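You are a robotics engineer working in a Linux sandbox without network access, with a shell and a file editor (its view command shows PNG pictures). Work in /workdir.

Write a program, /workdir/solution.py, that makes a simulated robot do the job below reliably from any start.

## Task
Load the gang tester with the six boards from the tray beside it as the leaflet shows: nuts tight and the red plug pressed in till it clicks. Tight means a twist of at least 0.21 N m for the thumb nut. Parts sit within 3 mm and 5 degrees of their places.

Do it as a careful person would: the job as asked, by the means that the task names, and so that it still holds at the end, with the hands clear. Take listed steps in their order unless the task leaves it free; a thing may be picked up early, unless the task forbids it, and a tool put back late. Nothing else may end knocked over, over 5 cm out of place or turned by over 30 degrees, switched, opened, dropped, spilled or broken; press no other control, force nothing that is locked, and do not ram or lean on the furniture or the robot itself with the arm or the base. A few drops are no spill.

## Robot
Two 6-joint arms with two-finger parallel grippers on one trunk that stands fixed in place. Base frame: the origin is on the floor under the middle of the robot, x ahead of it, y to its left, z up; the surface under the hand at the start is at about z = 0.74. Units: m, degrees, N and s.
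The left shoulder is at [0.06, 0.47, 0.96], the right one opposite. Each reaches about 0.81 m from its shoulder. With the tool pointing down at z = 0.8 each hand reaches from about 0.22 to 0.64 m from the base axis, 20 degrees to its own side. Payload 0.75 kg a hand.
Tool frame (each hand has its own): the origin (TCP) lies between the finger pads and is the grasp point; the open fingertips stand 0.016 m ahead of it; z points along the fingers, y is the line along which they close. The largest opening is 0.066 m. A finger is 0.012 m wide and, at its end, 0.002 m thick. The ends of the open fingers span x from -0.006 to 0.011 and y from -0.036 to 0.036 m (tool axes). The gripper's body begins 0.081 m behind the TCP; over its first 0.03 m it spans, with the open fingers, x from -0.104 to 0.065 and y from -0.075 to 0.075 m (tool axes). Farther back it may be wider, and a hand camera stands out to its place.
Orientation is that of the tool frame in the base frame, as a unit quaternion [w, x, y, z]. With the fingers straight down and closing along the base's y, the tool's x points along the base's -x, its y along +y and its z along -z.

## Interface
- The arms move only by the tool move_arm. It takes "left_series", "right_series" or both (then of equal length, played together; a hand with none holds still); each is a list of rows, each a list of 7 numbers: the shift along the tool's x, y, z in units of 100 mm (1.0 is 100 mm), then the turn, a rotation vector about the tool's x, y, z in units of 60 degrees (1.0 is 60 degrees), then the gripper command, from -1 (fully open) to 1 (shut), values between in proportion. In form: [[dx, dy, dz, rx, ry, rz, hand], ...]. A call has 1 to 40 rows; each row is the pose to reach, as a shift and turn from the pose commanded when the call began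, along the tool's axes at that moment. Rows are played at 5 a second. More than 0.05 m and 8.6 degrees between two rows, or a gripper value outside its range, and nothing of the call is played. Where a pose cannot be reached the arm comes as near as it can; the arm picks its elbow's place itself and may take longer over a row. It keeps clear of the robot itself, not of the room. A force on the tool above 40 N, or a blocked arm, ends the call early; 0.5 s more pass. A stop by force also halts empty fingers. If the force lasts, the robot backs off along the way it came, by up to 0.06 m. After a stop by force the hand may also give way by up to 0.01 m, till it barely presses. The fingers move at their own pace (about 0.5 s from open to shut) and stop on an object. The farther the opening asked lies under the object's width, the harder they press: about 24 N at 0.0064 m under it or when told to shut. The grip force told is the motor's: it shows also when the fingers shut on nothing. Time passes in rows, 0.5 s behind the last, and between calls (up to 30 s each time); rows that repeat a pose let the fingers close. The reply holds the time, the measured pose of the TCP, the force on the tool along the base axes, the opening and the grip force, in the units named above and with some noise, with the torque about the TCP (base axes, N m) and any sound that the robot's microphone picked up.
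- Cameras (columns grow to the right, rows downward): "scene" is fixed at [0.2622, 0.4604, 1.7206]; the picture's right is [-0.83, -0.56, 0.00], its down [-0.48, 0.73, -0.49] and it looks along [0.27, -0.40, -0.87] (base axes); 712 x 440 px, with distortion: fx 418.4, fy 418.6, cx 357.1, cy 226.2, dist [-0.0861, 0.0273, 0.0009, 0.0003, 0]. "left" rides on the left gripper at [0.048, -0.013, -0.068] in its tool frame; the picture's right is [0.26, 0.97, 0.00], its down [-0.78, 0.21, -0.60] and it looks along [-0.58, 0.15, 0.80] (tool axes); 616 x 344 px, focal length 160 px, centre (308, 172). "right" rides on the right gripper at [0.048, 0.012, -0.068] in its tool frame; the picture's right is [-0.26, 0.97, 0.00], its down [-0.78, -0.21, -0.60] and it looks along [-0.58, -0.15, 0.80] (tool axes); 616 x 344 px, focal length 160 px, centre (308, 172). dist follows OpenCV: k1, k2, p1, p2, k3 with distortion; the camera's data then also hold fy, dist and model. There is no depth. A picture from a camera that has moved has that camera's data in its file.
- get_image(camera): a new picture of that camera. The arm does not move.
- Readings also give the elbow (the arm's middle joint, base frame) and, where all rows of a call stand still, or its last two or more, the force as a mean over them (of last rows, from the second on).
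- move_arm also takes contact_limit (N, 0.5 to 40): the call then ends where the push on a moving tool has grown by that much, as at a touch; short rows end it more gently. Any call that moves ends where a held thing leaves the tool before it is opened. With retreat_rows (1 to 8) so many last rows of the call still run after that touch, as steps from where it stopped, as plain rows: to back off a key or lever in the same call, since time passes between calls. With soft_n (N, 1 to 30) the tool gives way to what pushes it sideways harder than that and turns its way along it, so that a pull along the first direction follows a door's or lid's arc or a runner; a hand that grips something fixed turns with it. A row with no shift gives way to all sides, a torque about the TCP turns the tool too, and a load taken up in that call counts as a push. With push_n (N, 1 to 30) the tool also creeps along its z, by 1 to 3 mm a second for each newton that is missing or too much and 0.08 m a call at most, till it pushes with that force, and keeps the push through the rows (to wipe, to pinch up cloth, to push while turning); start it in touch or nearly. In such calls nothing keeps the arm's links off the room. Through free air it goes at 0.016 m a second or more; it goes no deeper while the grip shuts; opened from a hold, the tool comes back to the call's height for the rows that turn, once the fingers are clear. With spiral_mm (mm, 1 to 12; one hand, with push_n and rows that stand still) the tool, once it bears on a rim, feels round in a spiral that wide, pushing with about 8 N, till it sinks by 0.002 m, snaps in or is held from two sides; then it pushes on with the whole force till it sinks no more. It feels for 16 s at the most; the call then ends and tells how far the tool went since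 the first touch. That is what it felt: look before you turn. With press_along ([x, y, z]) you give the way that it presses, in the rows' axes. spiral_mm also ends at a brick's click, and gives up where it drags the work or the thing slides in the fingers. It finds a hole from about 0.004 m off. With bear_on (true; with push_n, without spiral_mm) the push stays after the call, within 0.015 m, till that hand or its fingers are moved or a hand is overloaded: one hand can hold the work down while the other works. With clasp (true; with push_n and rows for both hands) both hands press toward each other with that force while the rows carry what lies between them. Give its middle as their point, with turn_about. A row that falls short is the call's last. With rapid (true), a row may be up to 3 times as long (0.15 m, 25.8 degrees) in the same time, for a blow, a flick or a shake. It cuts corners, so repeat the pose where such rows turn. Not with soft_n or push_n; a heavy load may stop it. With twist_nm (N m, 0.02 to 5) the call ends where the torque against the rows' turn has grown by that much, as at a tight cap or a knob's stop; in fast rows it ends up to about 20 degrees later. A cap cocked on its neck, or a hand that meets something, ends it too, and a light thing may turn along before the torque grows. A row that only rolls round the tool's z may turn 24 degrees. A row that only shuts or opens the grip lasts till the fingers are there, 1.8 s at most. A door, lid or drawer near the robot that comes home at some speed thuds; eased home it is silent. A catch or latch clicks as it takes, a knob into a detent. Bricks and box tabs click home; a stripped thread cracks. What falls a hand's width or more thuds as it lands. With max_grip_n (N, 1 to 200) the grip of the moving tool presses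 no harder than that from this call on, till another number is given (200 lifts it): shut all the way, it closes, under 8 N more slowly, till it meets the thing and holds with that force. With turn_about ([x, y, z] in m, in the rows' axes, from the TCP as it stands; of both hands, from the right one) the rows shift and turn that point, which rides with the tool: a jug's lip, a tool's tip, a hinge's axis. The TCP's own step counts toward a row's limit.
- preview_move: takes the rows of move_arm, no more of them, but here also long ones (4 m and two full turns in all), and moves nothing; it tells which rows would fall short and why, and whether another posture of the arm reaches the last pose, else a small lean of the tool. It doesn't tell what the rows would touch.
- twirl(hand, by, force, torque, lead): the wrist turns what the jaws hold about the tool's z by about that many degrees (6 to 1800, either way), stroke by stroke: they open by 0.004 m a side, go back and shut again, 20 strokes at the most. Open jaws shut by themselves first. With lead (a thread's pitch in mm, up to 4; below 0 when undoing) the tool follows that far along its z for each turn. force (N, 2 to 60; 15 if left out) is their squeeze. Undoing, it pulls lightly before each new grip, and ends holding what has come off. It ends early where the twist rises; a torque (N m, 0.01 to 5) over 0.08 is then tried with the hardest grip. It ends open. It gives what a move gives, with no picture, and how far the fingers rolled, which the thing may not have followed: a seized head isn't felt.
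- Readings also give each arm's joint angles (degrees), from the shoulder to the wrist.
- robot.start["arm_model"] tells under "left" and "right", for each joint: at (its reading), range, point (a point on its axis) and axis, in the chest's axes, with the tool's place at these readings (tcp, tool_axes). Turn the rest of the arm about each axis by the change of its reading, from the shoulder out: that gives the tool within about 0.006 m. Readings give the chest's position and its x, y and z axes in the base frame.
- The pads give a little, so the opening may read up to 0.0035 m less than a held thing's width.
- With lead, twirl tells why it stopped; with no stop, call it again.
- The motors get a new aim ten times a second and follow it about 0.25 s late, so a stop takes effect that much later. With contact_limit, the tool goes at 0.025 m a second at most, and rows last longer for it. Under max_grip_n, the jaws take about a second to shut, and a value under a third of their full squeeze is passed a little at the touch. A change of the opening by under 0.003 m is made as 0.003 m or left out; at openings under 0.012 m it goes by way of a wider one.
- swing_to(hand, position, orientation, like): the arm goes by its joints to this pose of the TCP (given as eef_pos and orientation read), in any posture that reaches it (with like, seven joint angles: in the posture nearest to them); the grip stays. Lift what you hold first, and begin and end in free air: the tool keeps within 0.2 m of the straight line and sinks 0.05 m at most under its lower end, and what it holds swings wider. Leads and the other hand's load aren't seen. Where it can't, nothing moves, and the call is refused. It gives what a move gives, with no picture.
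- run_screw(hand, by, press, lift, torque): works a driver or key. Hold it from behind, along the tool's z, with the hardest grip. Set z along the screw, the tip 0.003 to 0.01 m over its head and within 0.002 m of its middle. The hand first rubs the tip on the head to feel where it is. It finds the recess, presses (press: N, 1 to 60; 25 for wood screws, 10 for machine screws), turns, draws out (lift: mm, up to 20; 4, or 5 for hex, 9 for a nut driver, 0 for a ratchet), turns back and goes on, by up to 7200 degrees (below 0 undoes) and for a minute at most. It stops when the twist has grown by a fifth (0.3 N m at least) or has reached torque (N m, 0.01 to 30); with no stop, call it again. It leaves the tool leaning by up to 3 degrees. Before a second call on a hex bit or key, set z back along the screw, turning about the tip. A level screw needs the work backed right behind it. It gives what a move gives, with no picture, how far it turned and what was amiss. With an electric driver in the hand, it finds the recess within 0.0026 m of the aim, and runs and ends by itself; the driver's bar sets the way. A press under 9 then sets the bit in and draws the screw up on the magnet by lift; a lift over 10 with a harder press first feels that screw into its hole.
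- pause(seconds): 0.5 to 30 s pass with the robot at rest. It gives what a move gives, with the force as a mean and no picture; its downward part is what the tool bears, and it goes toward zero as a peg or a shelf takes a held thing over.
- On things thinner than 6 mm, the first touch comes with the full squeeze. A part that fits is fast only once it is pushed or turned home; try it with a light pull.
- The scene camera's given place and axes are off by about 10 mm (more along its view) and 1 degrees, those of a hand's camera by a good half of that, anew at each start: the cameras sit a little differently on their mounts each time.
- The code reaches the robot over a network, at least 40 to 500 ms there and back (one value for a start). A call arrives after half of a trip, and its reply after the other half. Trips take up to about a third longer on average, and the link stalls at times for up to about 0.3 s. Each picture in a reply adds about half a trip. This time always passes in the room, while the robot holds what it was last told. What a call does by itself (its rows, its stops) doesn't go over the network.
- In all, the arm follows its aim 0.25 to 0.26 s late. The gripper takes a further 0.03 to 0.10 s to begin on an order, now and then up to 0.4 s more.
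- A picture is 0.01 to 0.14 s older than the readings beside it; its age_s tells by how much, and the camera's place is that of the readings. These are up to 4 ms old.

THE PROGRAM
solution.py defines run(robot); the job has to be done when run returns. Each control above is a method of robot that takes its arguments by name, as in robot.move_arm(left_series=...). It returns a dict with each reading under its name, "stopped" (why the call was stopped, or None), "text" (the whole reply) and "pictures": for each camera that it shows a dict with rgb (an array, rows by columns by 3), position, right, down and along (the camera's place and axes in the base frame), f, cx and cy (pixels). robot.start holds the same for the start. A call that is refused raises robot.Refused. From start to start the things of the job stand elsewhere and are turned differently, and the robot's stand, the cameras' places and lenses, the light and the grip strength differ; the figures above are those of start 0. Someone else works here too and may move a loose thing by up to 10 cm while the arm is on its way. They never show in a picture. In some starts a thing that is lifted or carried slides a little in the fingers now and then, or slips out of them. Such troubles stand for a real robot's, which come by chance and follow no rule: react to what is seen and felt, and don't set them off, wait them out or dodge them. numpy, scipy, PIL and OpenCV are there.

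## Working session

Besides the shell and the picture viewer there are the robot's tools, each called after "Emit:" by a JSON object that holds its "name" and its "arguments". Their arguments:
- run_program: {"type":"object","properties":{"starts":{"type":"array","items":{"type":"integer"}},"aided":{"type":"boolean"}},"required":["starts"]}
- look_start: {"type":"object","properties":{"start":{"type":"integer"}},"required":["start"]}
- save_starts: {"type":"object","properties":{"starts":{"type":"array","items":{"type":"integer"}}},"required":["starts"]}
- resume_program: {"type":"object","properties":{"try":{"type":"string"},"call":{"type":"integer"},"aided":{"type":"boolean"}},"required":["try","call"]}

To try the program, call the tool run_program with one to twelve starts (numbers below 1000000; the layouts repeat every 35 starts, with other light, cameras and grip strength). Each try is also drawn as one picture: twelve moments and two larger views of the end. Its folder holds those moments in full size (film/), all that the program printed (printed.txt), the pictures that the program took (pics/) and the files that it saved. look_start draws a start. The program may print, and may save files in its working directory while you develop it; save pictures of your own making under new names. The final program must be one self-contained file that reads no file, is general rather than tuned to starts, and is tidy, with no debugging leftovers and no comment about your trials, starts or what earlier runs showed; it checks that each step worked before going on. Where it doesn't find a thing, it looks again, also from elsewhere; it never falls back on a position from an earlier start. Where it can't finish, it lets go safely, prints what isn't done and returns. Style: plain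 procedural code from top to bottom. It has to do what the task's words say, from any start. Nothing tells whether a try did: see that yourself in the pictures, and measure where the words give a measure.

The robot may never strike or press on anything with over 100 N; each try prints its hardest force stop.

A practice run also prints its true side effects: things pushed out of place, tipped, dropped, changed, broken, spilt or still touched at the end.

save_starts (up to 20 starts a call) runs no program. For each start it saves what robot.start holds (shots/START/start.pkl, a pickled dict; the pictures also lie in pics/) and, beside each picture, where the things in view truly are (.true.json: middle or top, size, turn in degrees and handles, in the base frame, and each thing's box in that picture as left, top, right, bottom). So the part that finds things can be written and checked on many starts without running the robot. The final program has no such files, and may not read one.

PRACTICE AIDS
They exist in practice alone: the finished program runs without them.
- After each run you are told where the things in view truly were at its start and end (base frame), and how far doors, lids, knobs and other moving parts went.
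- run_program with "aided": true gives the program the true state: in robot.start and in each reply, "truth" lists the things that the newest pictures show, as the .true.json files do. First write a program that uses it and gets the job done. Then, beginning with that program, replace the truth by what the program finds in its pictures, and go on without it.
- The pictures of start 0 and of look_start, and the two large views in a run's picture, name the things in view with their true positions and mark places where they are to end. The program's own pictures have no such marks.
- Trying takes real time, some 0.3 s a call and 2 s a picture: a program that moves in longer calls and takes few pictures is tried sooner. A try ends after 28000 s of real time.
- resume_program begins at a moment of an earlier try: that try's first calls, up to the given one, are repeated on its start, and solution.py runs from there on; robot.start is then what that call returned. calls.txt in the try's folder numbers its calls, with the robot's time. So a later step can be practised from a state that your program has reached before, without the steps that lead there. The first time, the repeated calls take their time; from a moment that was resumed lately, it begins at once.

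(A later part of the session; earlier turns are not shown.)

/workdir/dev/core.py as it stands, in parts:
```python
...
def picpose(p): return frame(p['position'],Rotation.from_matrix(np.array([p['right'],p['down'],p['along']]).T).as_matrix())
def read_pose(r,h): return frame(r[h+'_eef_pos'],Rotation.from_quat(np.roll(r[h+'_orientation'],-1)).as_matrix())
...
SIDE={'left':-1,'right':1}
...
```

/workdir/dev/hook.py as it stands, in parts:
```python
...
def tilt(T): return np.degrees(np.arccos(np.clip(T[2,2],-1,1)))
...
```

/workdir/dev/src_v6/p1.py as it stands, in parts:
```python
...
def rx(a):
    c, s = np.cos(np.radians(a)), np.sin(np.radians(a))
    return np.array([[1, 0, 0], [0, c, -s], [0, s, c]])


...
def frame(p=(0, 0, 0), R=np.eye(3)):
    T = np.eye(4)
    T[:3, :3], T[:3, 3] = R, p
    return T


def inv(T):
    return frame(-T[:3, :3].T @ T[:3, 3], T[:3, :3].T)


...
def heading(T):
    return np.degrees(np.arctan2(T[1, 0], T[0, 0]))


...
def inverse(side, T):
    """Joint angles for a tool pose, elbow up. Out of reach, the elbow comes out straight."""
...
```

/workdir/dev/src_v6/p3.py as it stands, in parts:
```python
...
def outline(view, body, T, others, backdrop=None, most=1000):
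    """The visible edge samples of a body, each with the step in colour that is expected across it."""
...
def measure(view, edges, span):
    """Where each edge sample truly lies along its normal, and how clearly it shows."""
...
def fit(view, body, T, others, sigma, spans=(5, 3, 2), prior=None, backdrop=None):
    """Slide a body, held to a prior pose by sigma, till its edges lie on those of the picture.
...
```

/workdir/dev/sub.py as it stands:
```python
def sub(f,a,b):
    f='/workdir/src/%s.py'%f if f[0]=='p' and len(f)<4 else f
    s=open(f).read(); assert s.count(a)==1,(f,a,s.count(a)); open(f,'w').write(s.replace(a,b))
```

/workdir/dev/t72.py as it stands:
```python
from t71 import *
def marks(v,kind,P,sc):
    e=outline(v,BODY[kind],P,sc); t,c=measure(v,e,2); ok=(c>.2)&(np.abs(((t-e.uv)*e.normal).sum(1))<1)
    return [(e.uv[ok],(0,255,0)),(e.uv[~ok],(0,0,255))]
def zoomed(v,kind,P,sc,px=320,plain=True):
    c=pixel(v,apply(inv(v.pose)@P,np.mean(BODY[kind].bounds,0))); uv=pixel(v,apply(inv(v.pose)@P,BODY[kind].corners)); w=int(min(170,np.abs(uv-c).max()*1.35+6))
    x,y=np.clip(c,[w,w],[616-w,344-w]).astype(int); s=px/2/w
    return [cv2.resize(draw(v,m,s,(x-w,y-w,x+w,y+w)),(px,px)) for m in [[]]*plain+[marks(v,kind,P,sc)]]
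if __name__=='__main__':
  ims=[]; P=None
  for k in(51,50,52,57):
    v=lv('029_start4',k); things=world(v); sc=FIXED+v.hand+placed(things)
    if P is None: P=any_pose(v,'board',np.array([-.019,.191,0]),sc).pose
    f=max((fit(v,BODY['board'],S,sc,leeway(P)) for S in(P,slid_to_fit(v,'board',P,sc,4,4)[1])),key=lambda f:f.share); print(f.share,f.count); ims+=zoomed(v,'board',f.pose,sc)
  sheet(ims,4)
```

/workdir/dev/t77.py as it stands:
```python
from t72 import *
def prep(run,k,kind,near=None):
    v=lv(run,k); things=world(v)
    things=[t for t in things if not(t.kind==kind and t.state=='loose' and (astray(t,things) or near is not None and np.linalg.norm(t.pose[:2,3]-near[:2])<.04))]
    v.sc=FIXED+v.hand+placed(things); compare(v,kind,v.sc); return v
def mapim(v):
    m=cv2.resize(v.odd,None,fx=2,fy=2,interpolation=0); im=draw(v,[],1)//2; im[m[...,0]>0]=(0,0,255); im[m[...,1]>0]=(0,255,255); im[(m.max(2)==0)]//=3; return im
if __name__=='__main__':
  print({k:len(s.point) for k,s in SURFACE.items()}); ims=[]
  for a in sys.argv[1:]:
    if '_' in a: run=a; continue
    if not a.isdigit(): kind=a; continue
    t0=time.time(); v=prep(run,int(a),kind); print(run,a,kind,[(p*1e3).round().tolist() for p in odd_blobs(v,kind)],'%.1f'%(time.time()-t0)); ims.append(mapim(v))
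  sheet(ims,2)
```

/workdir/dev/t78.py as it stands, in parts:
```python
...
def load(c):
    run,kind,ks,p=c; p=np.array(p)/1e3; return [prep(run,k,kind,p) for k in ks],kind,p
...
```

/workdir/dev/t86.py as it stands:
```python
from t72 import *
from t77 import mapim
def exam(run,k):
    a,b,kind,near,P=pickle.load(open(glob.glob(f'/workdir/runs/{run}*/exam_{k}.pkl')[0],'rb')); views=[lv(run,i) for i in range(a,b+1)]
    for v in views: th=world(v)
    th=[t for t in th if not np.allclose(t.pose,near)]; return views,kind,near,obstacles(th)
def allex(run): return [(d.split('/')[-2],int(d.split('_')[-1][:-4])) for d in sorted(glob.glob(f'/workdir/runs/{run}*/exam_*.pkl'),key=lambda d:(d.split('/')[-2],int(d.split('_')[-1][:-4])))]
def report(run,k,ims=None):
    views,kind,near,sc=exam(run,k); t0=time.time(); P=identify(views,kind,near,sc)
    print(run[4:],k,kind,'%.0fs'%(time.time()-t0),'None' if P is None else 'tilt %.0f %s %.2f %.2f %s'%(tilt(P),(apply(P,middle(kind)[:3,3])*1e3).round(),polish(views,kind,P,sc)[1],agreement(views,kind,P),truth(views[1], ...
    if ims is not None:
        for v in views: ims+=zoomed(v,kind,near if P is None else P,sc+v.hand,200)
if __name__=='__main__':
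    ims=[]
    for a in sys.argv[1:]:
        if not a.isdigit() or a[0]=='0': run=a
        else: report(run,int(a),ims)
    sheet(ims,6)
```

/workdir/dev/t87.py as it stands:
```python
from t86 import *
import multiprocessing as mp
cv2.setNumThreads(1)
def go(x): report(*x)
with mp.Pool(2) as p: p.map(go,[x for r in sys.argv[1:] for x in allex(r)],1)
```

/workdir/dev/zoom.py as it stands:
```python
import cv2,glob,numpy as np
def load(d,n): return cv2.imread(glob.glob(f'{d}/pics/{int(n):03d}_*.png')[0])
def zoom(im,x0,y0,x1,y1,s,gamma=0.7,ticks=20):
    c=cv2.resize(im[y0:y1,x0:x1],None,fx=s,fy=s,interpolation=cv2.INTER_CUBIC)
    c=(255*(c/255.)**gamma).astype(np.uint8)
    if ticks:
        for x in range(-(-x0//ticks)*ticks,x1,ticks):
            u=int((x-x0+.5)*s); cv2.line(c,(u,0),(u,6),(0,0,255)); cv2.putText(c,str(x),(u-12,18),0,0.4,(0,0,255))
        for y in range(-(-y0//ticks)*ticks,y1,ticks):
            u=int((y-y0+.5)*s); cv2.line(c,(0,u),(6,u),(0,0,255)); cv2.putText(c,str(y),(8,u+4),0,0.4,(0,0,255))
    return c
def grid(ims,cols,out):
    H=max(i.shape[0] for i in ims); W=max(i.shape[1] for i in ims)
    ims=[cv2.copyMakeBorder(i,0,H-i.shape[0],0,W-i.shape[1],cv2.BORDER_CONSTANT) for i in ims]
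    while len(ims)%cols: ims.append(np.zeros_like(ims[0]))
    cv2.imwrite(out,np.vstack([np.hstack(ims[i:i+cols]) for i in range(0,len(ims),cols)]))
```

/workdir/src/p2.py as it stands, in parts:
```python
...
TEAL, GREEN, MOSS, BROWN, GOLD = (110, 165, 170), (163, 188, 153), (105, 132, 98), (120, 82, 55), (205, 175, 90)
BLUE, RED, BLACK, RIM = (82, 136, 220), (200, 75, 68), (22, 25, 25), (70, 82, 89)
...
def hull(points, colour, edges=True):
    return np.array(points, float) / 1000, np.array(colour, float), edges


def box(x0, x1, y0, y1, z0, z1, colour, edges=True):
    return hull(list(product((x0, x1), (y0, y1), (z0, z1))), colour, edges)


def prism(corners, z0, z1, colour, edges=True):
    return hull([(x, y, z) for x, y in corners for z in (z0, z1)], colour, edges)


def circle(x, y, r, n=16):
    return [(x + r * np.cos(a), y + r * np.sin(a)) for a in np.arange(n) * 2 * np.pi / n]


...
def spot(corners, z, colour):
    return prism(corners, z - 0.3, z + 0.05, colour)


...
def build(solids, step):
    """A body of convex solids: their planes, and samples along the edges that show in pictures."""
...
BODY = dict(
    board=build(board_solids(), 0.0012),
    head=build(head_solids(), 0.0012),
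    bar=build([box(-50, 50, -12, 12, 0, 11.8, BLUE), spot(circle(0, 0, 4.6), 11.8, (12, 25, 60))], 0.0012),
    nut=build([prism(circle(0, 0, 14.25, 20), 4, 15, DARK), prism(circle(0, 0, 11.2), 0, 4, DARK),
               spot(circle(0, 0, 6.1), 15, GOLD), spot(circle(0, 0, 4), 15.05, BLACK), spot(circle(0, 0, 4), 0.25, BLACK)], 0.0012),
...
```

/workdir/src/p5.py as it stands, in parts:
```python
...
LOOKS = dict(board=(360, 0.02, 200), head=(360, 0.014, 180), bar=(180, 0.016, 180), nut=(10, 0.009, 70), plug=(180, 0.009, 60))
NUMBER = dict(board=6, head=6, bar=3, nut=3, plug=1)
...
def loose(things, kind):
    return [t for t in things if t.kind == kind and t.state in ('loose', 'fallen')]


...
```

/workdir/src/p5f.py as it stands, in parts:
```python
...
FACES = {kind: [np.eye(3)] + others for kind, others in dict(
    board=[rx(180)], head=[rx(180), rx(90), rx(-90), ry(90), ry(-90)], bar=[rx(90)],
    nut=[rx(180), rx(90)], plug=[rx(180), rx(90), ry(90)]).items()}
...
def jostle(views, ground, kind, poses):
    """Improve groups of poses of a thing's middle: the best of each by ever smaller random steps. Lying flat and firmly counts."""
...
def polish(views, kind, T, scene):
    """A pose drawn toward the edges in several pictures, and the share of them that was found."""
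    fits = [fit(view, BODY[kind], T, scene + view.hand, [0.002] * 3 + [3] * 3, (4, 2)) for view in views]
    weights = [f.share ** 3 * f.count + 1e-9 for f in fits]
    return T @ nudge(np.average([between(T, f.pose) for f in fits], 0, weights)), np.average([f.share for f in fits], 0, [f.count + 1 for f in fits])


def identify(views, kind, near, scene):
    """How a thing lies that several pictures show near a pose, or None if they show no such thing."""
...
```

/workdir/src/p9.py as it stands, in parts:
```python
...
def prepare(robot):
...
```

View /workdir/v/n.png

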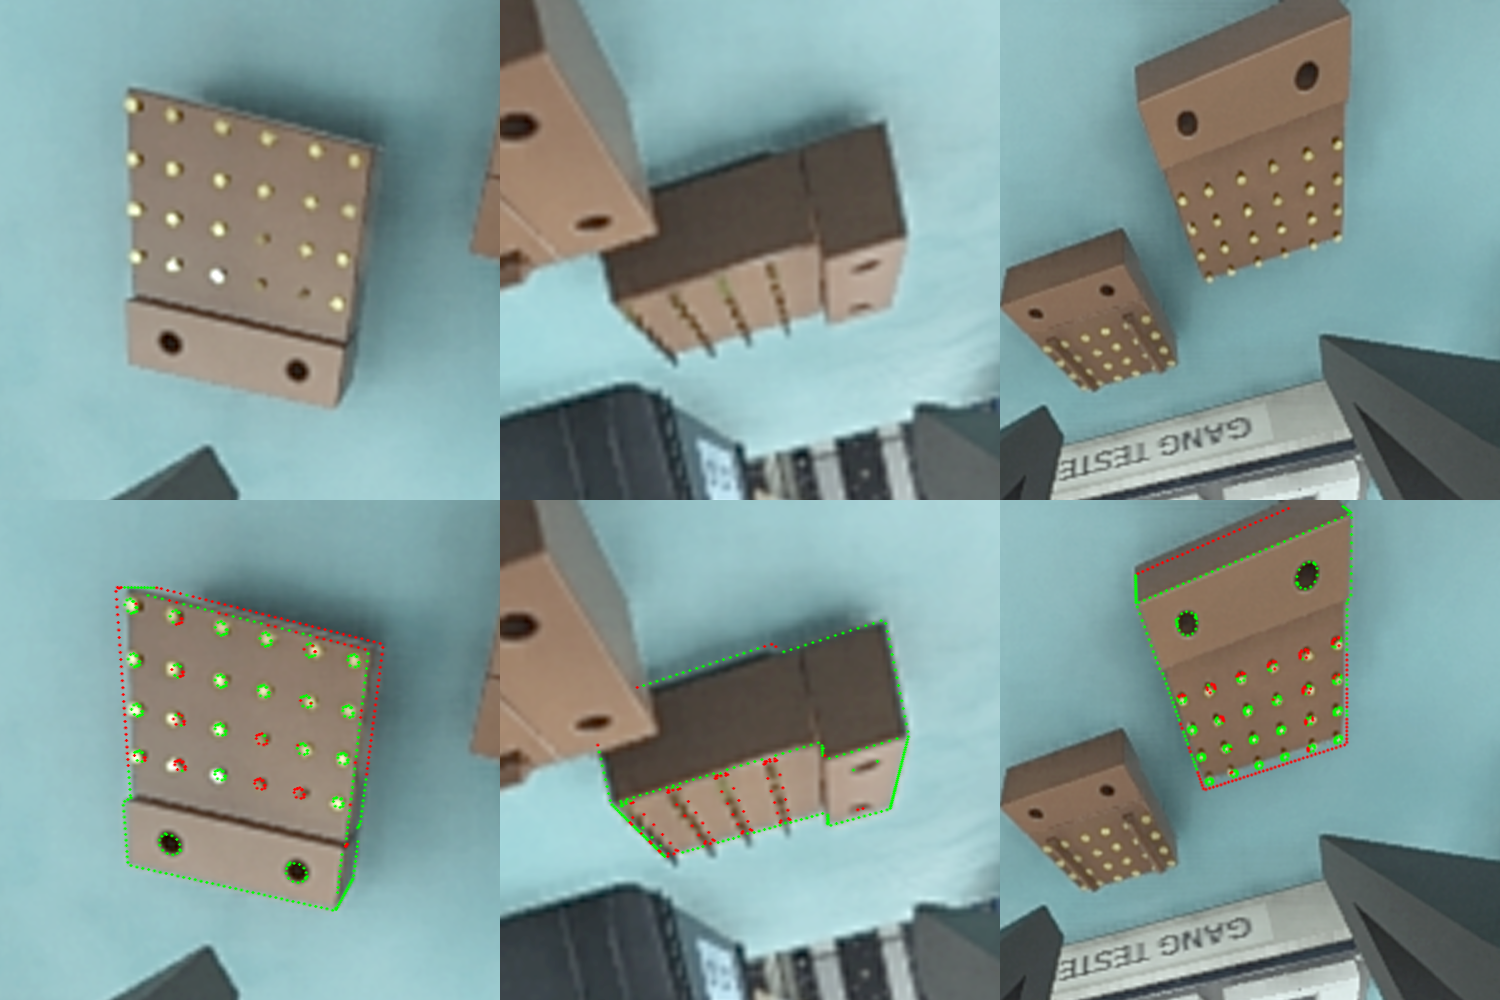

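```bash
cd /workdir/dev && cat > t92.py <<'E'
from t86 import *
views,kind,near,sc=exam('032_start5',42); ims=[]
c=(-.25,.09); k=[i for i,(b,T) in enumerate(sc) if b is BODY['head'] and np.linalg.norm(T[:2,3]-c)<.015][0]; near=sc[k][1]; s=sc[:k]+sc[k+1:]
def hs(z0=3.2,tip=2.9,r=1.1,x1=25,w=21.9,xs=-11.6,zb=.3):
    solids = [box(-25, xs, -21.9, 21.9, zb, 18.7, BROWN), box(xs, x1, -w, w, z0, 18.7, BROWN)]
    for s in (-1, 1):
        solids.append(hull([(x, s * y, z) for x in (-7.7, 23.6) for y, z in ((12.7, 18), (16.5, 18), (14.2, 23), (16.5, 23))], BROWN))
        solids.append(prism(circle(-18.4, s * 13, 2.2, 12), zb-.05, 18.75, BLACK))
        solids += [spot(circle(-2.8 + 8.5 * i, s * y, 1.5, 8), 18.7, GOLD) for i in range(4) for y in (3.9, 19.5)]
        solids += [prism(circle(-2.8 + 8.5 * i, s * y, r, 6), tip, z0+.1, GOLD) for i in range(4) for y in (3.9, 11.7, 19.5)]
    return solids
T0=near@frame([0,0,.019],rx(180))
def score(**k):
    B=build(hs(**k),.0012); out=[]
    for v in views:
        f=fit(v,B,T0,s+v.hand,[.004]*3+[4]*3,(4,3,2,2)); e=outline(v,B,f.pose,s+v.hand); t,c=measure(v,e,2); m=np.abs(((t-e.uv)*e.normal).sum(1)); big=B.colour[0,0]>0
        out.append((round(f.share,2),f.count,round(np.mean(np.minimum(m,1.5)[c>.2]),2)))
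    return out
if __name__=='__main__':
  for z0 in(3.2,4,4.7,5.4,6):
    for tip in(z0-.3,z0-1.5,z0-3):
        print(z0,round(tip,1),score(z0=z0,tip=tip))
E
python t92.py
```

```text
3.2 2.9 [(np.float64(0.69), 579, np.float64(0.52)), (np.float64(0.71), 327, np.float64(0.53)), (np.float64(0.68), 528, np.float64(0.54))]
3.2 1.7 [(np.float64(0.71), 568, np.float64(0.49)), (np.float64(0.67), 344, np.float64(0.52)), (np.float64(0.64), 513, np.float64(0.66))]
3.2 0.2 [(np.float64(0.73), 667, np.float64(0.44)), (np.float64(0.62), 381, np.float64(0.64)), (np.float64(0.64), 642, np.float64(0.49))]
4 3.7 [(np.float64(0.64), 650, np.float64(0.6)), (np.float64(0.73), 329, np.float64(0.48)), (np.float64(0.41), 518, np.float64(0.51))]
4 2.5 [(np.float64(0.68), 662, np.float64(0.54)), (np.float64(0.68), 339, np.float64(0.45)), (np.float64(0.65), 518, np.float64(0.54))]
4 1 [(np.float64(0.72), 646, np.float64(0.45)), (np.float64(0.62), 384, np.float64(0.6)), (np.float64(0.62), 642, np.float64(0.52))]
4.7 4.4 [(np.float64(0.64), 651, np.float64(0.62)), (np.float64(0.74), 325, np.float64(0.52)), (np.float64(0.41), 518, np.float64(0.53))]
4.7 3.2 [(np.float64(0.7), 656, np.float64(0.56)), (np.float64(0.68), 342, np.float64(0.51)), (np.float64(0.62), 520, np.float64(0.55))]
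4.7 1.7 [(np.float64(0.72), 754, np.float64(0.46)), (np.float64(0.62), 382, np.float64(0.64)), (np.float64(0.58), 642, np.float64(0.56))]
5.4 5.1 [(np.float64(0.62), 648, np.float64(0.63)), (np.float64(0.68), 324, np.float64(0.61)), (np.float64(0.42), 520, np.float64(0.54))]
5.4 3.9 [(np.float64(0.68), 659, np.float64(0.59)), (np.float64(0.61), 345, np.float64(0.61)), (np.float64(0.42), 511, np.float64(0.72))]
5.4 2.4 [(np.float64(0.68), 786, np.float64(0.52)), (np.float64(0.6), 369, np.float64(0.69)), (np.float64(0.56), 627, np.float64(0.57))]
6 5.7 [(np.float64(0.61), 651, np.float64(0.65)), (np.float64(0.61), 325, np.float64(0.66)), (np.float64(0.41), 520, np.float64(0.54))]
6 4.5 [(np.float64(0.65), 658, np.float64(0.6)), (np.float64(0.56), 362, np.float64(0.66)), (np.float64(0.39), 511, np.float64(0.74))]
6 3 [(np.float64(0.66), 792, np.float64(0.55)), (np.float64(0.55), 390, np.float64(0.72)), (np.float64(0.54), 631, np.float64(0.58))]
```

```bash
cd /workdir/dev && cat > t93.py <<'E'
from t92 import *
def sc1(**k):
    o=score(**k); return np.mean([a for a,b,c in o]),o
for w in(21.9,21.4,20.9,20.4):
  for x1 in(25,24.4,23.8):
    a,o=sc1(w=w,x1=x1,tip=1.7); print(w,x1,'%.3f'%a,[(float(a),b,float(c)) for a,b,c in o])
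E
python t93.py
```

```text
21.9 25 0.673 [(0.71, 568, 0.49), (0.67, 344, 0.52), (0.64, 513, 0.66)]
21.9 24.4 0.663 [(0.72, 586, 0.47), (0.63, 337, 0.51), (0.64, 510, 0.66)]
21.9 23.8 0.673 [(0.71, 582, 0.5), (0.63, 346, 0.54), (0.68, 508, 0.62)]
21.4 25 0.693 [(0.72, 581, 0.49), (0.67, 353, 0.52), (0.69, 504, 0.64)]
21.4 24.4 0.687 [(0.75, 573, 0.45), (0.62, 344, 0.52), (0.69, 502, 0.63)]
21.4 23.8 0.693 [(0.74, 578, 0.47), (0.62, 354, 0.57), (0.72, 502, 0.6)]
20.9 25 0.690 [(0.71, 581, 0.51), (0.65, 350, 0.54), (0.71, 496, 0.59)]
20.9 24.4 0.690 [(0.74, 571, 0.46), (0.64, 346, 0.52), (0.69, 492, 0.6)]
20.9 23.8 0.707 [(0.74, 576, 0.49), (0.65, 355, 0.59), (0.73, 494, 0.58)]
20.4 25 0.683 [(0.71, 580, 0.54), (0.62, 357, 0.57), (0.72, 478, 0.57)]
20.4 24.4 0.687 [(0.73, 574, 0.49), (0.62, 349, 0.56), (0.71, 480, 0.61)]
20.4 23.8 0.687 [(0.72, 572, 0.51), (0.63, 359, 0.62), (0.71, 478, 0.58)]
```

```bash
cd /workdir/dev && cat > t94.py <<'E'
from t86 import *
import multiprocessing as mp
cv2.setNumThreads(1)
views,kind,near,sc=exam('032_start5',42)
cases=[]
for c,F in(((-.25,.09),frame([0,0,.019],rx(180))),((-.21,.03),np.eye(4))):
    k=[i for i,(b,T) in enumerate(sc) if b is BODY['head'] and np.linalg.norm(T[:2,3]-c)<.015][0]; s=sc[:k]+sc[k+1:]; T=sc[k][1]@F
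    for i in range(3): T,sh=polish(views,kind,T,s)
    print(c,sh,tilt(T))
    cases+=[(v,fit(v,BODY[kind],T,s+v.hand,[.003]*3+[3]*3).pose,s+v.hand) for v in views]
P0=dict(x0=-25,xs=-11.6,x1=25,w=21.9,W=21.9,zb=.3,z0=3.2,zt=18.7,zT=18.7,tip=1.2,r=1.1,px=-2.8,dx=8.5,dy=7.8,hx=-18.4,hy=13,hr=2.2,r0=-7.7,r1=23.6,rz=23,ra=12.7,rb=16.5,rc=14.2,R=1.5,top=0.05)
def hs(p):
    p=Record(**p)
    solids = [box(p.x0, p.xs, -p.W, p.W, p.zb, p.zT, BROWN), box(p.xs, p.x1, -p.w, p.w, p.z0, p.zt, BROWN)]
    for s in (-1, 1):
        solids.append(hull([(x, s * y, z) for x in (p.r0, p.r1) for y, z in ((p.ra, 18), (p.rb, 18), (p.rc, p.rz), (p.rb, p.rz))], BROWN))
        solids.append(prism(circle(p.hx, s * p.hy, p.hr, 12), p.zb-.05, p.zT+.05, BLACK))
        solids += [prism(circle(p.px + p.dx * i, s * y*p.dy, p.R, 8), p.zt-.3,p.zt+max(.05,p.top), GOLD) for i in range(4) for y in (.5, 2.5)]
        solids += [prism(circle(p.px + p.dx * i, s * y*p.dy, p.r, 6), min(p.tip,p.z0-.05), p.z0+.1, GOLD) for i in range(4) for y in (.5, 1.5, 2.5)]
    return solids
def score(p,verbose=False):
    B=build(hs(p),.0012); out=[]
    for v,T,s in cases:
        f=fit(v,B,T,s,[.003]*3+[3]*3,(3,2)); e=outline(v,B,f.pose,s); t,c=measure(v,e,2); m=np.abs(((t-e.uv)*e.normal).sum(1))
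        out.append((np.mean(np.minimum(c*2,1)*np.exp(-m**2/.8)),f.share,f.count))
    if verbose: print(np.array(out).T)
    return np.mean(out,0)[0]
if __name__=='__main__':
  p=dict(P0); best=score(p,True); print(best)
  with mp.Pool(2) as pool:
    for step in(.7,.4):
      for k in p:
        if k in('x0','zb'): continue
        d=step*(.15 if k in('dx','dy') else .4 if k in('r','R','hr') else 1)
        for _ in range(3):
            c=[{**p,k:p[k]+e} for e in(-d,d)]; r=pool.map(score,c)
            if max(r)>best+.001: best=max(r); p=c[np.argmax(r)]
            else: break
      print({k:round(v,2) for k,v in p.items() if abs(v-P0[k])>1e-6},best,flush=True); score(p,True)
E
time python t94.py
```

```text
(-0.25, 0.09) 0.6839609298120085 177.05958798557668
(-0.21, 0.03) 0.7822519127921537 0.15759843596097153
[[  0.64   0.49   0.52   0.85   0.59   0.75]
 [  0.74   0.57   0.66   0.93   0.72   0.83]
 [579.   400.   584.   557.   473.   567.  ]]
0.6406988432385817
{'xs': -10.9, 'x1': 24.3, 'z0': 3.9, 'zt': 19.4, 'r': 0.26, 'rz': 22.3, 'rb': 17.2} 0.7539191125646814
[[  0.67   0.76   0.78   0.85   0.65   0.81]
 [  0.75   0.84   0.93   0.92   0.73   0.87]
 [387.   295.   253.   464.   476.   466.  ]]
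{'xs': -10.9, 'x1': 24.7, 'z0': 3.9, 'zt': 19.4, 'r': -0.06, 'dy': 7.74, 'rz': 22.3, 'rb': 17.2} 0.79426558589733
[[  0.69   0.89   0.85   0.88   0.65   0.81]
 [  0.76   0.96   0.97   0.95   0.73   0.87]
 [372.   242.   232.   471.   480.   468.  ]]
real	1m45.726s
user	3m22.362s
sys	0m3.296s
```

```bash
cd /workdir/runs && grep -h "EXAM.* head" 03*/log.txt | cut -c1-190; ls -d 03*; grep -c "DROP.*head" 0*/log.txt | grep -v ":0"
```

```text
 270.1 EXAM v11 head [ -26. -179.    4.] apart [50, 52, 54] (array([ -24., -187.,   39.]), 'tilt 58', '0.85 0.85') TRUE [ -24.5 -189.2   37. ] y4 t58 cpu 15.9
 433.8 EXAM v25 head [  14. -212.   -3.] apart [41, 66, 73] (array([  14., -214.,   20.]), 'tilt 146', '0.54 0.73') TRUE [  14.5 -214.2   22. ] y19 t35 cpu 12.7
 668.0 EXAM v42 head [-231.   64.    3.] apart [41, 60, 72] None TRUE [-248.5   94.8   11. ] y90 t180 cpu 16.8
 861.5 EXAM v55 head [-361.  -35.    0.] apart [16, 53, 50] None TRUE [-360.5  -35.2   11. ] y156 t0 cpu 8.4
030_start1
031_start0
031_start11
031_start16
031_start5
031_start7
031_start8
032_start0
032_start5
032_start7
032_start8
031_start11/log.txt:2
031_start5/log.txt:5
032_start5/log.txt:6
```

```bash
cd /workdir/dev && grep -h -E "head.*TRUE.* t(1[0-9][0-9]|[5-9][0-9])" ../runs/031_start{5,11}*/log.txt | cut -c1-170 | head; cat t78.py | head -30; cat > t95.py <<'E'
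from t94 import *
def hs2(under,tips=None,tops=(.5,2.5),**k):
    p=Record(**{**P0,'xs':-11,'x1':24.7,'z0':3.9,'zt':19.2,'zT':18.9,'rz':22.5,'rb':17,**k})
    solids = [box(p.x0, p.xs, -p.W, p.W, p.zb, p.zT, BROWN), box(p.xs, p.x1, -p.w, p.w, p.z0, p.zt, BROWN)]
    for s in (-1, 1):
        solids.append(hull([(x, s * y, z) for x in (p.r0, p.r1) for y, z in ((p.ra, 18), (p.rb, 18), (p.rc, p.rz), (p.rb, p.rz))], BROWN))
        solids.append(prism(circle(p.hx, s * p.hy, p.hr, 12), p.zb-.05, p.zT+.05, BLACK))
        solids += [spot(circle(p.px + p.dx * i, s * y*p.dy, p.R, 8), p.zt, GOLD) for i in range(4) for y in tops]
        solids += [spot(circle(p.px + p.dx * i, s * y*p.dy, p.r, 6), tips, GOLD) for i in range(4) for y in under]
    return solids
FL=frame([0,0,.019],rx(180))
def matrix(B):
    BODY['head']=B; out=[]
    for cs in(cases[:3],cases[3:]):
        vs=[c[0] for c in cs]; s=cs[0][2][:-2]; row=[]
        for T in(cs[0][1],cs[0][1]@FL):
            for i in range(4): T,sh=polish(vs,'head',T,s)
            row.append(sh)
        out+=row
    return np.array(out)
print('now',matrix(BODY['head']))
for name,k in dict(none=dict(under=()),tips=dict(under=(.5,1.5,2.5),tips=1.2),tips2=dict(under=(.5,1.5,2.5),tips=2.2),flat=dict(under=(.5,1.5,2.5),tips=4),mid=dict(under=(1.5,),tips=1.5),mid_notop=dict(under=(1.5,),tips=1.5,tops=()),notop=dict(under=(),tops=()),big=dict(under=(.5,1.5,2.5),tips=1.5,r=1.3)).items():
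    print(name,matrix(build(hs2(**k),.0012)))
E
python t95.py
```

```text
 673.4 HUNT v28 head [([-86.0, -328.0, 21.0, -72.0, 66.0, -66.0], 'tilt 91', 'TRUE [ -75.5 -327.2   22. ] y-130 t90')] cpu 11.4
 701.4 RECON v29 head tilt 91 -> 90 moved 0 TRUE [ -75.5 -327.2   22. ] y-130 t90 cpu 23.4
 896.9 HUNT v39 head [([-67.0, -115.0, 76.0, 97.0, -9.0, 3.0], 'tilt 98', 'TRUE [ -67.5 -127.2   72. ] y45 t98')] cpu 37.6
 939.8 RECON v40 head tilt 98 -> 100 moved 4 TRUE [ -67.5 -127.2   72. ] y45 t98 cpu 25.4
1016.1 HUNT v42 head [([-66.0, -115.0, 76.0, -18.0, -131.0, 115.0], 'tilt 98', 'TRUE [ -67.5 -127.2   72. ] y45 t98')] cpu 22.7
1059.4 RECON v43 head tilt 98 -> 98 moved 1 TRUE [ -67.5 -127.2   72. ] y45 t98 cpu 22.0
1135.6 HUNT v45 head [([-66.0, -114.0, 76.0, 99.0, -11.0, 5.0], 'tilt 100', 'TRUE [ -67.5 -127.2   72. ] y45 t98')] cpu 28.2
1178.4 RECON v46 head tilt 100 -> 80 moved 22 TRUE [ -67.5 -127.2   72. ] y45 t98 cpu 23.5
1254.3 HUNT v48 head [([-66.0, -115.0, 72.0, -20.0, -134.0, 111.0], 'tilt 101', 'TRUE [ -67.5 -127.2   72. ] y45 t98')] cpu 25.2
1297.2 RECON v49 head tilt 101 -> 100 moved 1 TRUE [ -67.5 -127.2   72. ] y45 t98 cpu 29.8
from t77 import *
CASES=[('031_start0','plug',(9,10,11),(-116,-406,17)),('031_start0','plug',(19,20,21),(-148,-426,14)),('031_start0','plug',(23,26,27),(-148,-426,14)),
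('031_start8','nut',(19,20,21),(22,-197,14)),('031_start8','nut',(35,36,37),(-101,-4,63)),('031_start7','board',(18,29,30),(-253,98,5)),
('031_start5','head',(39,40,41),(-67,-127,72)),('031_start5','head',(28,29,30),(-75,-327,22)),('031_start16','board',(26,36,37),(34,-35,66)),('029_start4','board',(50,51,52),(-19,191,5))]
def load(c):
    run,kind,ks,p=c; p=np.array(p)/1e3; return [prep(run,k,kind,p) for k in ks],kind,p
def edge(v,kind,P):
    return max((fit(v,BODY[kind],P,v.sc,[.003]*3+[3]*3,sp) for sp in((5,3,2),)),key=lambda f:f.share)
if __name__=='__main__':
  ims=[]
  for i in map(int,sys.argv[1:]):
    views,kind,p=load(CASES[i]); t0=time.time(); poses=any_pose(views,kind,p+np.random.normal(0,.01,3),[b for b in views[0].sc if not any(b is h for h in views[0].hand)]); t1=time.time()-t0
    a,s=cover(views,kind,np.array(poses)@middle(kind)); print(i,CASES[i][:3],'%.1fs'%t1,'dist',[round(1e3*np.linalg.norm(v.pose[:3,3]-p)) for v in views])
    FS=[[edge(v,kind,P) for v in views] for P in poses]; E=np.array([np.mean([f.share for f in fs]) for fs in FS]); order=np.argsort(-a/a.max()-E)[:3]
    for k in order:
        fs=FS[k]
        print('  cover %.2f of %.2f'%(a[k]/a.max(),a[k]/s[k]),'tilt %3.0f'%tilt(poses[k]),' '.join('%.2f/%d'%(f.share,f.count) for f in fs),truth(views[1],kind,poses[k]) if kind!='plug' else (poses[k][:3,3]*1e3).round())
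    for v in views: ims+=zoomed(v,kind,poses[order[0]],v.sc,200)
  sheet(ims,6)
(-0.25, 0.09) 0.6839609298120085 177.05958798557668
(-0.21, 0.03) 0.7822519127921537 0.15759843596097153
now [0.68 0.59 0.78 0.69]
none [0.89 0.63 0.77 0.68]
tips [0.84 0.63 0.75 0.69]
tips2 [0.76 0.65 0.76 0.71]
flat [0.69 0.63 0.77 0.65]
mid [0.8  0.63 0.77 0.69]
mid_notop [0.8  0.64 0.73 0.69]
notop [0.89 0.64 0.73 0.68]
big [0.8  0.64 0.76 0.75]
```

```bash
cd /workdir/dev && sed -i '/^print(.now/,$d' t95.py && cat > t96.py <<'E'
from t95 import *
for name,k in dict(a=dict(zt=18.7,zT=18.7,x1=25,rz=23,rb=16.5,xs=-11.6),b=dict(zt=18.7,zT=18.7,x1=25,rz=23,rb=16.5,xs=-11),c=dict(zt=18.7,zT=18.7,x1=24.6,rz=22.5,rb=16.5,xs=-11),d=dict(zt=19,zT=19,x1=24.6,rz=22.5,rb=16.5,xs=-11),e=dict(zt=19,zT=19,x1=24.6,rz=22.5,rb=16.5,xs=-11,R=1.3),
  f=dict(zt=19,zT=19,x1=24.6,rz=22.5,rb=16.5,xs=-11,w=21.6)).items():
    print(name,matrix(build(hs2(under=(),**k),.0012)))
E
python t96.py
```

```text
(-0.25, 0.09) 0.6839609298120085 177.05958798557668
(-0.21, 0.03) 0.7822519127921537 0.15759843596097153
a [0.89 0.59 0.77 0.71]
b [0.89 0.59 0.77 0.71]
c [0.89 0.61 0.75 0.69]
d [0.89 0.62 0.75 0.68]
e [0.89 0.67 0.75 0.68]
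f [0.9  0.64 0.78 0.68]
```

```bash
cd /workdir/dev && python - <<'E'
from sub import sub
sub('p2',"box(-11.6, 25, -21.9, 21.9, 3.2, 18.7, BROWN)","box(-11.6, 25, -21.9, 21.9, 3.9, 18.7, BROWN)")
sub('p2',"        solids += [spot(circle(-2.8 + 8.5 * i, s * y, 1.1, 6), 3.3, GOLD) for i in range(4) for y in (3.9, 11.7, 19.5)]\n","")
sub('p5f','''"""Improve groups of poses of a thing's middle: the best of each by ever smaller random steps. Lying flat and firmly counts."""''','''"""The best pose of a thing's middle that ever smaller random steps find from groups of poses. Lying flat and firmly counts."""''')
sub('p5f',"zip((24, 20, 16, 12, 10, 8, 6, 6, 5, 4), (1, 1,","zip((6, 5, 4, 3, 3, 2, 2, 2, 1, 1), (1, 1,")
sub('p5f',"    return poses[:, 0]\n","    return poses[0, 0]\n")
sub('p5f',"some for each side that it may lie on.","one for each side that it may lie on and each quarter turn.")
sub('p5f',"    for face in FACES[kind]:\n","    for face, quarter in product(FACES[kind], range(0, 360, 90)):\n")
sub('p5f',"for yaw, lean in product(range(0, 360, 30), (0, 20))]\n        poses += list(jostle(views, ground, kind, np.array(tries)))","for yaw, lean in product(range(quarter, quarter + 90, 30), (0, 20))]\n        poses.append(jostle(views, ground, kind, np.array(tries)))")
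E
cat > t97.py <<'E'
from t86 import *
views,kind,near,sc=exam('032_start5',42)
for c in((-.25,.09),(-.21,.03)):
  for rep in range(3):
    k=[i for i,(b,T) in enumerate(sc) if b is BODY['head'] and np.linalg.norm(T[:2,3]-c)<.015][0]; near=sc[k][1]; s=sc[:k]+sc[k+1:]
    t0=time.time(); P=identify(views,kind,near if rep<2 else frame(near[:3,3]),s); print(c,'%.0f'%tilt(P),'%.0f'%heading(P),polish(views,kind,P,s)[1],time.time()-t0)
E
python t97.py; time python t87.py 032
```

```text
(-0.25, 0.09) 179 -0 0.8904723865880936 14.796160459518433
(-0.25, 0.09) 179 -0 0.8904723865880936 14.797874689102173
(-0.25, 0.09) 179 -0 0.8904723865880936 15.031935930252075
(-0.21, 0.03) 0 -0 0.7728688028458777 16.460834980010986
(-0.21, 0.03) 0 -0 0.7728688028458777 15.952807426452637
(-0.21, 0.03) 0 -0 0.7730129997633154 15.958848476409912
start0 14 board 12s None
start0 7 board 20s tilt 24 [-36. 264.  57.] 0.89 0.41 TRUE off [ 0.  1. -0.] t24
start0 17 board 13s None
start0 22 board 9s tilt 175 [-203.   59.    5.] 0.71 0.74 TRUE off [1. 0. 0.] t174
start0 50 board 7s tilt 174 [-225.  122.    6.] 0.69 0.60 TRUE off [-1.  0.  1.] t174
start0 65 board 15s None
start0 70 board 13s None
start0 78 board 9s None
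start0 75 board 12s None
start0 84 board 15s None
start5 11 head 14s tilt 58 [ -24. -187.   39.] 0.84 0.89 TRUE off [0. 2. 2.] t58
start5 42 head 13s None
start5 25 head 16s tilt 36 [  15. -213.   22.] 0.62 0.78 TRUE off [ 0.  1. -0.] t35
start7 8 plug 9s tilt 87 [-157. -236.   12.] 0.82 0.91 
start5 55 head 12s None
start7 24 plug 8s tilt 1 [-207.   33.   18.] 0.91 0.95 
start7 18 plug 13s tilt 1 [-208.   34.   18.] 0.95 0.92 
start7 33 plug 10s tilt 89 [-229.   96.   12.] 0.92 0.94 
start7 38 plug 12s tilt 88 [-228.   95.    9.] 0.85 0.90 
start7 48 plug 13s tilt 1 [-247.   30.   14.] 0.98 0.78 
start7 53 plug 8s tilt 0 [-248.   33.   17.] 1.00 0.90 
start7 63 plug 8s tilt 0 [-248.   33.   18.] 0.98 0.88 
start7 58 plug 14s tilt 1 [-248.   30.   14.] 0.99 0.79 
start7 69 plug 10s tilt 2 [-246.   33.   16.] 0.78 0.79 
start8 9 nut 6s None
start8 15 nut 8s None
start8 21 nut 8s None
start8 27 nut 6s None
start8 24 nut 10s None
start8 36 nut 6s None
start8 33 nut 10s None
start8 42 nut 9s None
start8 45 nut 11s None
start8 48 nut 7s None
start8 54 nut 8s None
start8 60 nut 8s None
start8 63 nut 8s None
start8 66 nut 8s None
start8 70 nut 5s None
real	3m26.043s
user	6m36.039s
sys	0m4.171s
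```

```bash
cd /workdir/dev && cat > t98.py <<'E'
from core import *
for f in sorted(glob.glob('../runs/02[5-9]*/state_0.pkl')+glob.glob('../runs/03*/state_0.pkl')):
    A,th,n=pickle.load(open(f,'rb'))
    for kind in LOOKS:
        L=sorted([t for t in th if t.kind==kind],key=lambda t:-t.merit)
        if len(L)!=NUMBER[kind]: print(f[8:19],kind,[((t.pose[:3,3]*1e3).round().tolist(),round(t.merit)) for t in L])
E
python t98.py; ls ../runs/025_start7* ../runs/025_start7*/pics | head -60; grep -n "PLAN nut" ../runs/025_start7*/log.txt; ls t*.py | tr '\n' ' '
```

```text
025_start5/ plug [([-26.0, -509.0, -1.0], 480), ([-28.0, -474.0, -0.0], 32)]
025_start7/ nut [([219.0, -355.0, 1.0], 295), ([-82.0, -513.0, 1.0], 169), ([-99.0, -178.0, -0.0], 78), ([16.0, -405.0, -0.0], 65)]
026_start16 plug [([-130.0, -464.0, -2.0], 103), ([-127.0, -412.0, -0.0], 38)]
029_start1/ bar [([138.0, -243.0, 0.0], 401), ([160.0, -336.0, -1.0], 298), ([105.0, -287.0, -0.0], 228), ([128.0, -336.0, -1.0], 192)]
029_start9/ board [([-98.0, 428.0, 37.0], 1834), ([-129.0, 361.0, 37.0], 1819), ([-4.0, 384.0, 37.0], 1757), ([-34.0, 317.0, 37.0], 1741), ([-159.0, 294.0, 36.0], 1620), ([-65.0, 251.0, 36.0], 1415), ([206.0, -175.0, 36.0], 160)]
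029_start9/ plug [([-25.0, -462.0, -0.0], 462), ([-27.0, -432.0, 0.0], 41)]
../runs/025_start7:
calls.txt
film
film.png
log.txt
pics
printed.txt
solution.py
state_0.pkl
state_1.pkl
state_10.pkl
state_11.pkl
state_12.pkl
state_13.pkl
state_14.pkl
state_15.pkl
state_2.pkl
state_3.pkl
state_4.pkl
state_5.pkl
state_6.pkl
state_7.pkl
state_8.pkl
state_9.pkl
views

../runs/025_start7/pics:
000_left.json
000_left.png
000_right.json
000_right.png
000_scene.json
000_scene.png
007_right.json
007_right.png
009_right.json
009_right.png
012_right.json
012_right.png
015_right.json
015_right.png
017_right.json
017_right.png
021_left.json
021_left.png
023_left.json
023_left.png
026_left.json
026_left.png
029_left.json
029_left.png
031_left.json
031_left.png
036_left.json
036_left.png
039_left.json
039_left.png
045_left.json
045_left.png
049_left.json
477:1103.2 PLAN nut r c1.8 p27 flip from [  14. -403.    3.   24.] to [ 0.  0. 96. 60.] call 560 cpu 0.8
528:1233.3 PLAN nut r c1.4 p-27  from [-208.   34.    6. -109.] to [   0.    0.   96. -120.] call 638 cpu 1.0
554:1295.9 PLAN nut r c2.0 p27 flip from [ -82. -506.    2.   20.] to [ 0.  0. 96. 60.] call 676 cpu 1.0
577:1340.4 PLAN nut r c1.4 p-27  from [-209.   32.    5. -110.] to [   0.    0.   96. -120.] call 703 cpu 1.0
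600:1376.1 PLAN nut r c1.4 p-27  from [-209.   31.    5.  -90.] to [   0.    0.   96. -120.] call 730 cpu 0.9
623:1411.2 PLAN nut r c1.4 p-27  from [-208.   33.    5.  -90.] to [   0.    0.   96. -120.] call 757 cpu 0.8
646:1445.8 PLAN nut r c1.4 p-27  from [-208.   32.    5.  -90.] to [   0.    0.   96. -120.] call 784 cpu 1.1
669:1480.4 PLAN nut r c1.4 p-27  from [-210.   31.    6.  -90.] to [   0.    0.   96. -120.] call 811 cpu 0.7
t1.py t10.py t11.py t12.py t13.py t14.py t15.py t16.py t17.py t18.py t19.py t2.py t20.py t21.py t22.py t23.py t24.py t25.py t26.py t27.py t28.py t28b.py t29.py t3.py t30.py t31.py t32.py t4.py t40.py t41.py t42.py t43.py t44.py t45.py t46.py t47.py t48.py t49.py t5.py t50.py t51.py t52.py t53.py t54.py t55.py t56.py t57.py t58.py t59.py t6.py t60.py t61.py t62.py t63.py t64.py t65.py t66.py t67.py t68.py t69.py t7.py t70.py t71.py t72.py t73.py t74.py t75.py t76.py t77.py t78.py t79.py t8.py t80.py t81.py t82.py t83.py t84.py t85.py t86.py t87.py t88.py t89.py t9.py t90.py t91.py t92.py t93.py t94.py t95.py t96.py t97.py t98.py tw.py 
```

```bash
cd /workdir/dev && grep -l "calibrate\|prepare(" t*.py *.py | sort -u | tr '\n' ' '; ls ../runs; head -12 ../runs/025_start7/calls.txt | cut -c1-200; cat ../runs/025_start7/pics/007_right.json | head -c 600
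```

```text
chaos.py ex6.py ex9.py 002_start1
004_start1
005_start1
006_start1
007_start1
008_start11
009_start15
009_start2
009_start6
009_start9
010_start2
010_start9
011_start2
011_start9
012_start3
013_start3
014_start2
015_start13
015_start2
015_start4
015_start9
016_start9
017_start13
017_start2
017_start9
018_start13
019_start13
020_start13
021_start13
022_start13
023_start13
024_start13
025_start0
025_start5
025_start7
026_start11
026_start16
026_start5
026_start8
027_start16
028_start16
029_start1
029_start10
029_start13
029_start3
029_start4
029_start9
030_start1
031_start0
031_start11
031_start16
031_start5
031_start7
031_start8
032_start0
032_start5
032_start7
032_start8
1 0.8 s swing_to
2 1.7 s swing_to
3 7.0 s move_arm
4 13.5 s move_arm
5 13.6 s get_image
6 15.8 s move_arm
7 15.9 s get_image
8 21.7 s move_arm
9 21.8 s get_image
10 26.8 s move_arm
11 27.0 s get_image
12 28.8 s move_arm
{"position": [0.473, -0.1236, 1.0843], "right": [0.2748, -0.9605, -0.0442], "down": [-0.9606, -0.2761, 0.0286], "along": [-0.0396, 0.0346, -0.9986], "f": 159.5, "cx": 308.0, "cy": 172.0, "age_s": 0.045}
```

```bash
cd /workdir/dev && cat > replay.py <<'E'
from core import *
import core, multiprocessing as mp
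from PIL import Image
cv2.setNumThreads(1)
S0=pickle.load(open(sorted(glob.glob('/workdir/shots/*/start.pkl'))[0],'rb'))
MOUNT={h:inv(read_pose(S0,h))@picpose(S0['pictures'][h]) for h in SIDE}
class Fake:
    Refused=ValueError
    def __init__(s,run):
        s.pics={h:[f for f in sorted(glob.glob(f'/workdir/runs/{run}/pics/*_{h}.json')) if not f.split('/')[-1].startswith('000')] for h in SIDE}; s.start=S0
    def get_image(s,camera):
        f=s.pics[camera].pop(0); d=json.load(open(f)); d['rgb']=np.array(Image.open(f[:-4]+'png').convert('RGB')); return dict(pictures={camera:d})
def fplay(arm,path,*a,**k):
    d=json.load(open(arm.robot.pics[arm.name][0])); arm.q=inverse(arm.side,picpose(d)@inv(MOUNT[arm.name]))
def nosurvey(*a):
    print('   SURVEY NEEDED'); return []
core.play=fplay; core.anchor=lambda arm:None; core.survey=nosurvey
_cal=core.calibrate
VIEWS=[]
def cal(arm): v=_cal(arm); VIEWS.extend(v); return v
core.calibrate=cal
def go(run):
    VIEWS.clear(); t0=time.time(); arms,things=core.prepare(Fake(run)); pickle.dump((VIEWS,things),open(f'/tmp/prep_{run}.pkl','wb'))
    out=run+' %.0fs '%(time.time()-t0)+' '.join('%s%d'%(k,len(loose(things,k))) for k in LOOKS)+' least '+str([round(min([t.merit for t in loose(things,k)],default=0)) for k in LOOKS])
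    for kind in LOOKS:
        L=sorted(loose(things,kind),key=lambda t:-t.merit)
        if len(L)!=NUMBER[kind] or kind in SHOW: out+='\n    '+kind+str([((t.pose[:2,3]*1e3).round().astype(int).tolist(),round(t.merit)) for t in L])
    print(out,flush=True)
SHOW=('nut',)
if __name__=='__main__':
    runs=sys.argv[1:] or '025_start0 025_start5 025_start7 026_start11 026_start16 026_start8 029_start1 029_start10 029_start13 029_start3 029_start4 029_start9 031_start0 031_start7 032_start5 017_start2'.split()
    with mp.Pool(2) as p: p.map(go,runs,1)
E
time python replay.py
```

```text
025_start0 131s board6 head6 bar3 nut3 plug1 least [1456, 215, 422, 257, 387]
    nut[([19, -468], 335), ([177, -414], 312), ([79, -447], 257)]
025_start5 149s board6 head6 bar3 nut3 plug1 least [1370, 281, 340, 124, 365]
    nut[([129, -477], 330), ([49, -392], 137), ([22, -295], 124)]
026_start11 161s board6 head6 bar3 nut3 plug1 least [1123, 279, 246, 85, 131]
    nut[([181, -393], 313), ([37, -412], 127), ([45, -480], 85)]
025_start7 186s board6 head6 bar3 nut3 plug1 least [1145, 270, 288, 163, 132]
    nut[([221, -356], 300), ([17, -408], 194), ([-82, -513], 163)]
026_start16 164s board6 head6 bar3 nut4 plug1 least [1486, 251, 337, 70, 103]
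    nut[([-18, -457], 331), ([118, -427], 331), ([59, -353], 143), ([-98, -177], 70)]
026_start8 187s board6 head6 bar3 nut3 plug1 least [1490, 187, 305, 104, 291]
    nut[([92, -475], 303), ([180, -328], 158), ([75, -415], 104)]
Still running in the background as job /tmp/bash_jobs.1000/57a02d03e771 (pid 10144).
```

```bash
sleep 120; cat /tmp/bash_jobs.1000/57a02d03e771/stdout | tail -n +13; cat /tmp/bash_jobs.1000/57a02d03e771/stderr
```

```text
029_start10 174s board6 head6 bar3 nut3 plug1 least [1070, 264, 362, 124, 235]
    nut[([182, -437], 281), ([61, -413], 131), ([57, -493], 124)]
029_start1 213s board6 head6 bar3 nut3 plug1 least [1487, 280, 288, 88, 473]
    nut[([23, -462], 397), ([106, -462], 358), ([74, -341], 88)]
029_start13 200s board6 head6 bar3 nut3 plug1 least [1488, 194, 317, 66, 126]
    nut[([136, -437], 322), ([27, -410], 151), ([-35, -506], 66)]
029_start3 192s board6 head6 bar3 nut3 plug1 least [1034, 212, 314, 92, 121]
    nut[([115, -405], 189), ([18, -402], 116), ([75, -482], 92)]
029_start4 187s board6 head6 bar3 nut3 plug1 least [1325, 290, 269, 68, 136]
    nut[([155, -444], 258), ([-48, -496], 87), ([76, -427], 68)]
031_start7 187s board6 head6 bar3 nut3 plug1 least [1005, 274, 259, 78, 140]
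    nut[([220, -355], 300), ([-82, -512], 171), ([16, -408], 78)]
017_start2 196s board6 head6 bar3 nut3 plug1 least [1275, 199, 415, 101, 113]
    nut[([101, -422], 339), ([53, -366], 124), ([-33, -507], 101)]
multiprocessing.pool.RemoteTraceback: 
"""
Traceback (most recent call last):
  File "/workdir/dev/replay.py", line 23, in go
    VIEWS.clear(); t0=time.time(); arms,things=core.prepare(Fake(run)); pickle.dump((VIEWS,things),open(f'/tmp/prep_{run}.pkl','wb'))
                                               ~~~~~~~~~~~~^^^^^^^^^^^
  File "/workdir/src/p9.py", line 78, in prepare
    views = calibrate(right) + calibrate(left)
            ~~~~~~~~~^^^^^^^
  File "/workdir/dev/replay.py", line 20, in cal
    def cal(arm): v=_cal(arm); VIEWS.extend(v); return v
                    ~~~~^^^^^
  File "/workdir/src/p8.py", line 52, in calibrate
    play(arm, [posture(arm, *REST)])
    ~~~~^^^^^^^^^^^^^^^^^^^^^^^^^^^^
  File "/workdir/dev/replay.py", line 14, in fplay
    d=json.load(open(arm.robot.pics[arm.name][0])); arm.q=inverse(arm.side,picpose(d)@inv(MOUNT[arm.name]))
                     ~~~~~~~~~~~~~~~~~~~~~~~~^^^
IndexError: list index out of range
"""

The above exception was the direct cause of the following exception:

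Traceback (most recent call last):
  File "/workdir/dev/replay.py", line 32, in <module>
    with mp.Pool(2) as p: p.map(go,runs,1)
                          ~~~~~^^^^^^^^^^^
IndexError: list index out of range

real	21m16.342s
user	38m27.255s
sys	0m14.457s
```

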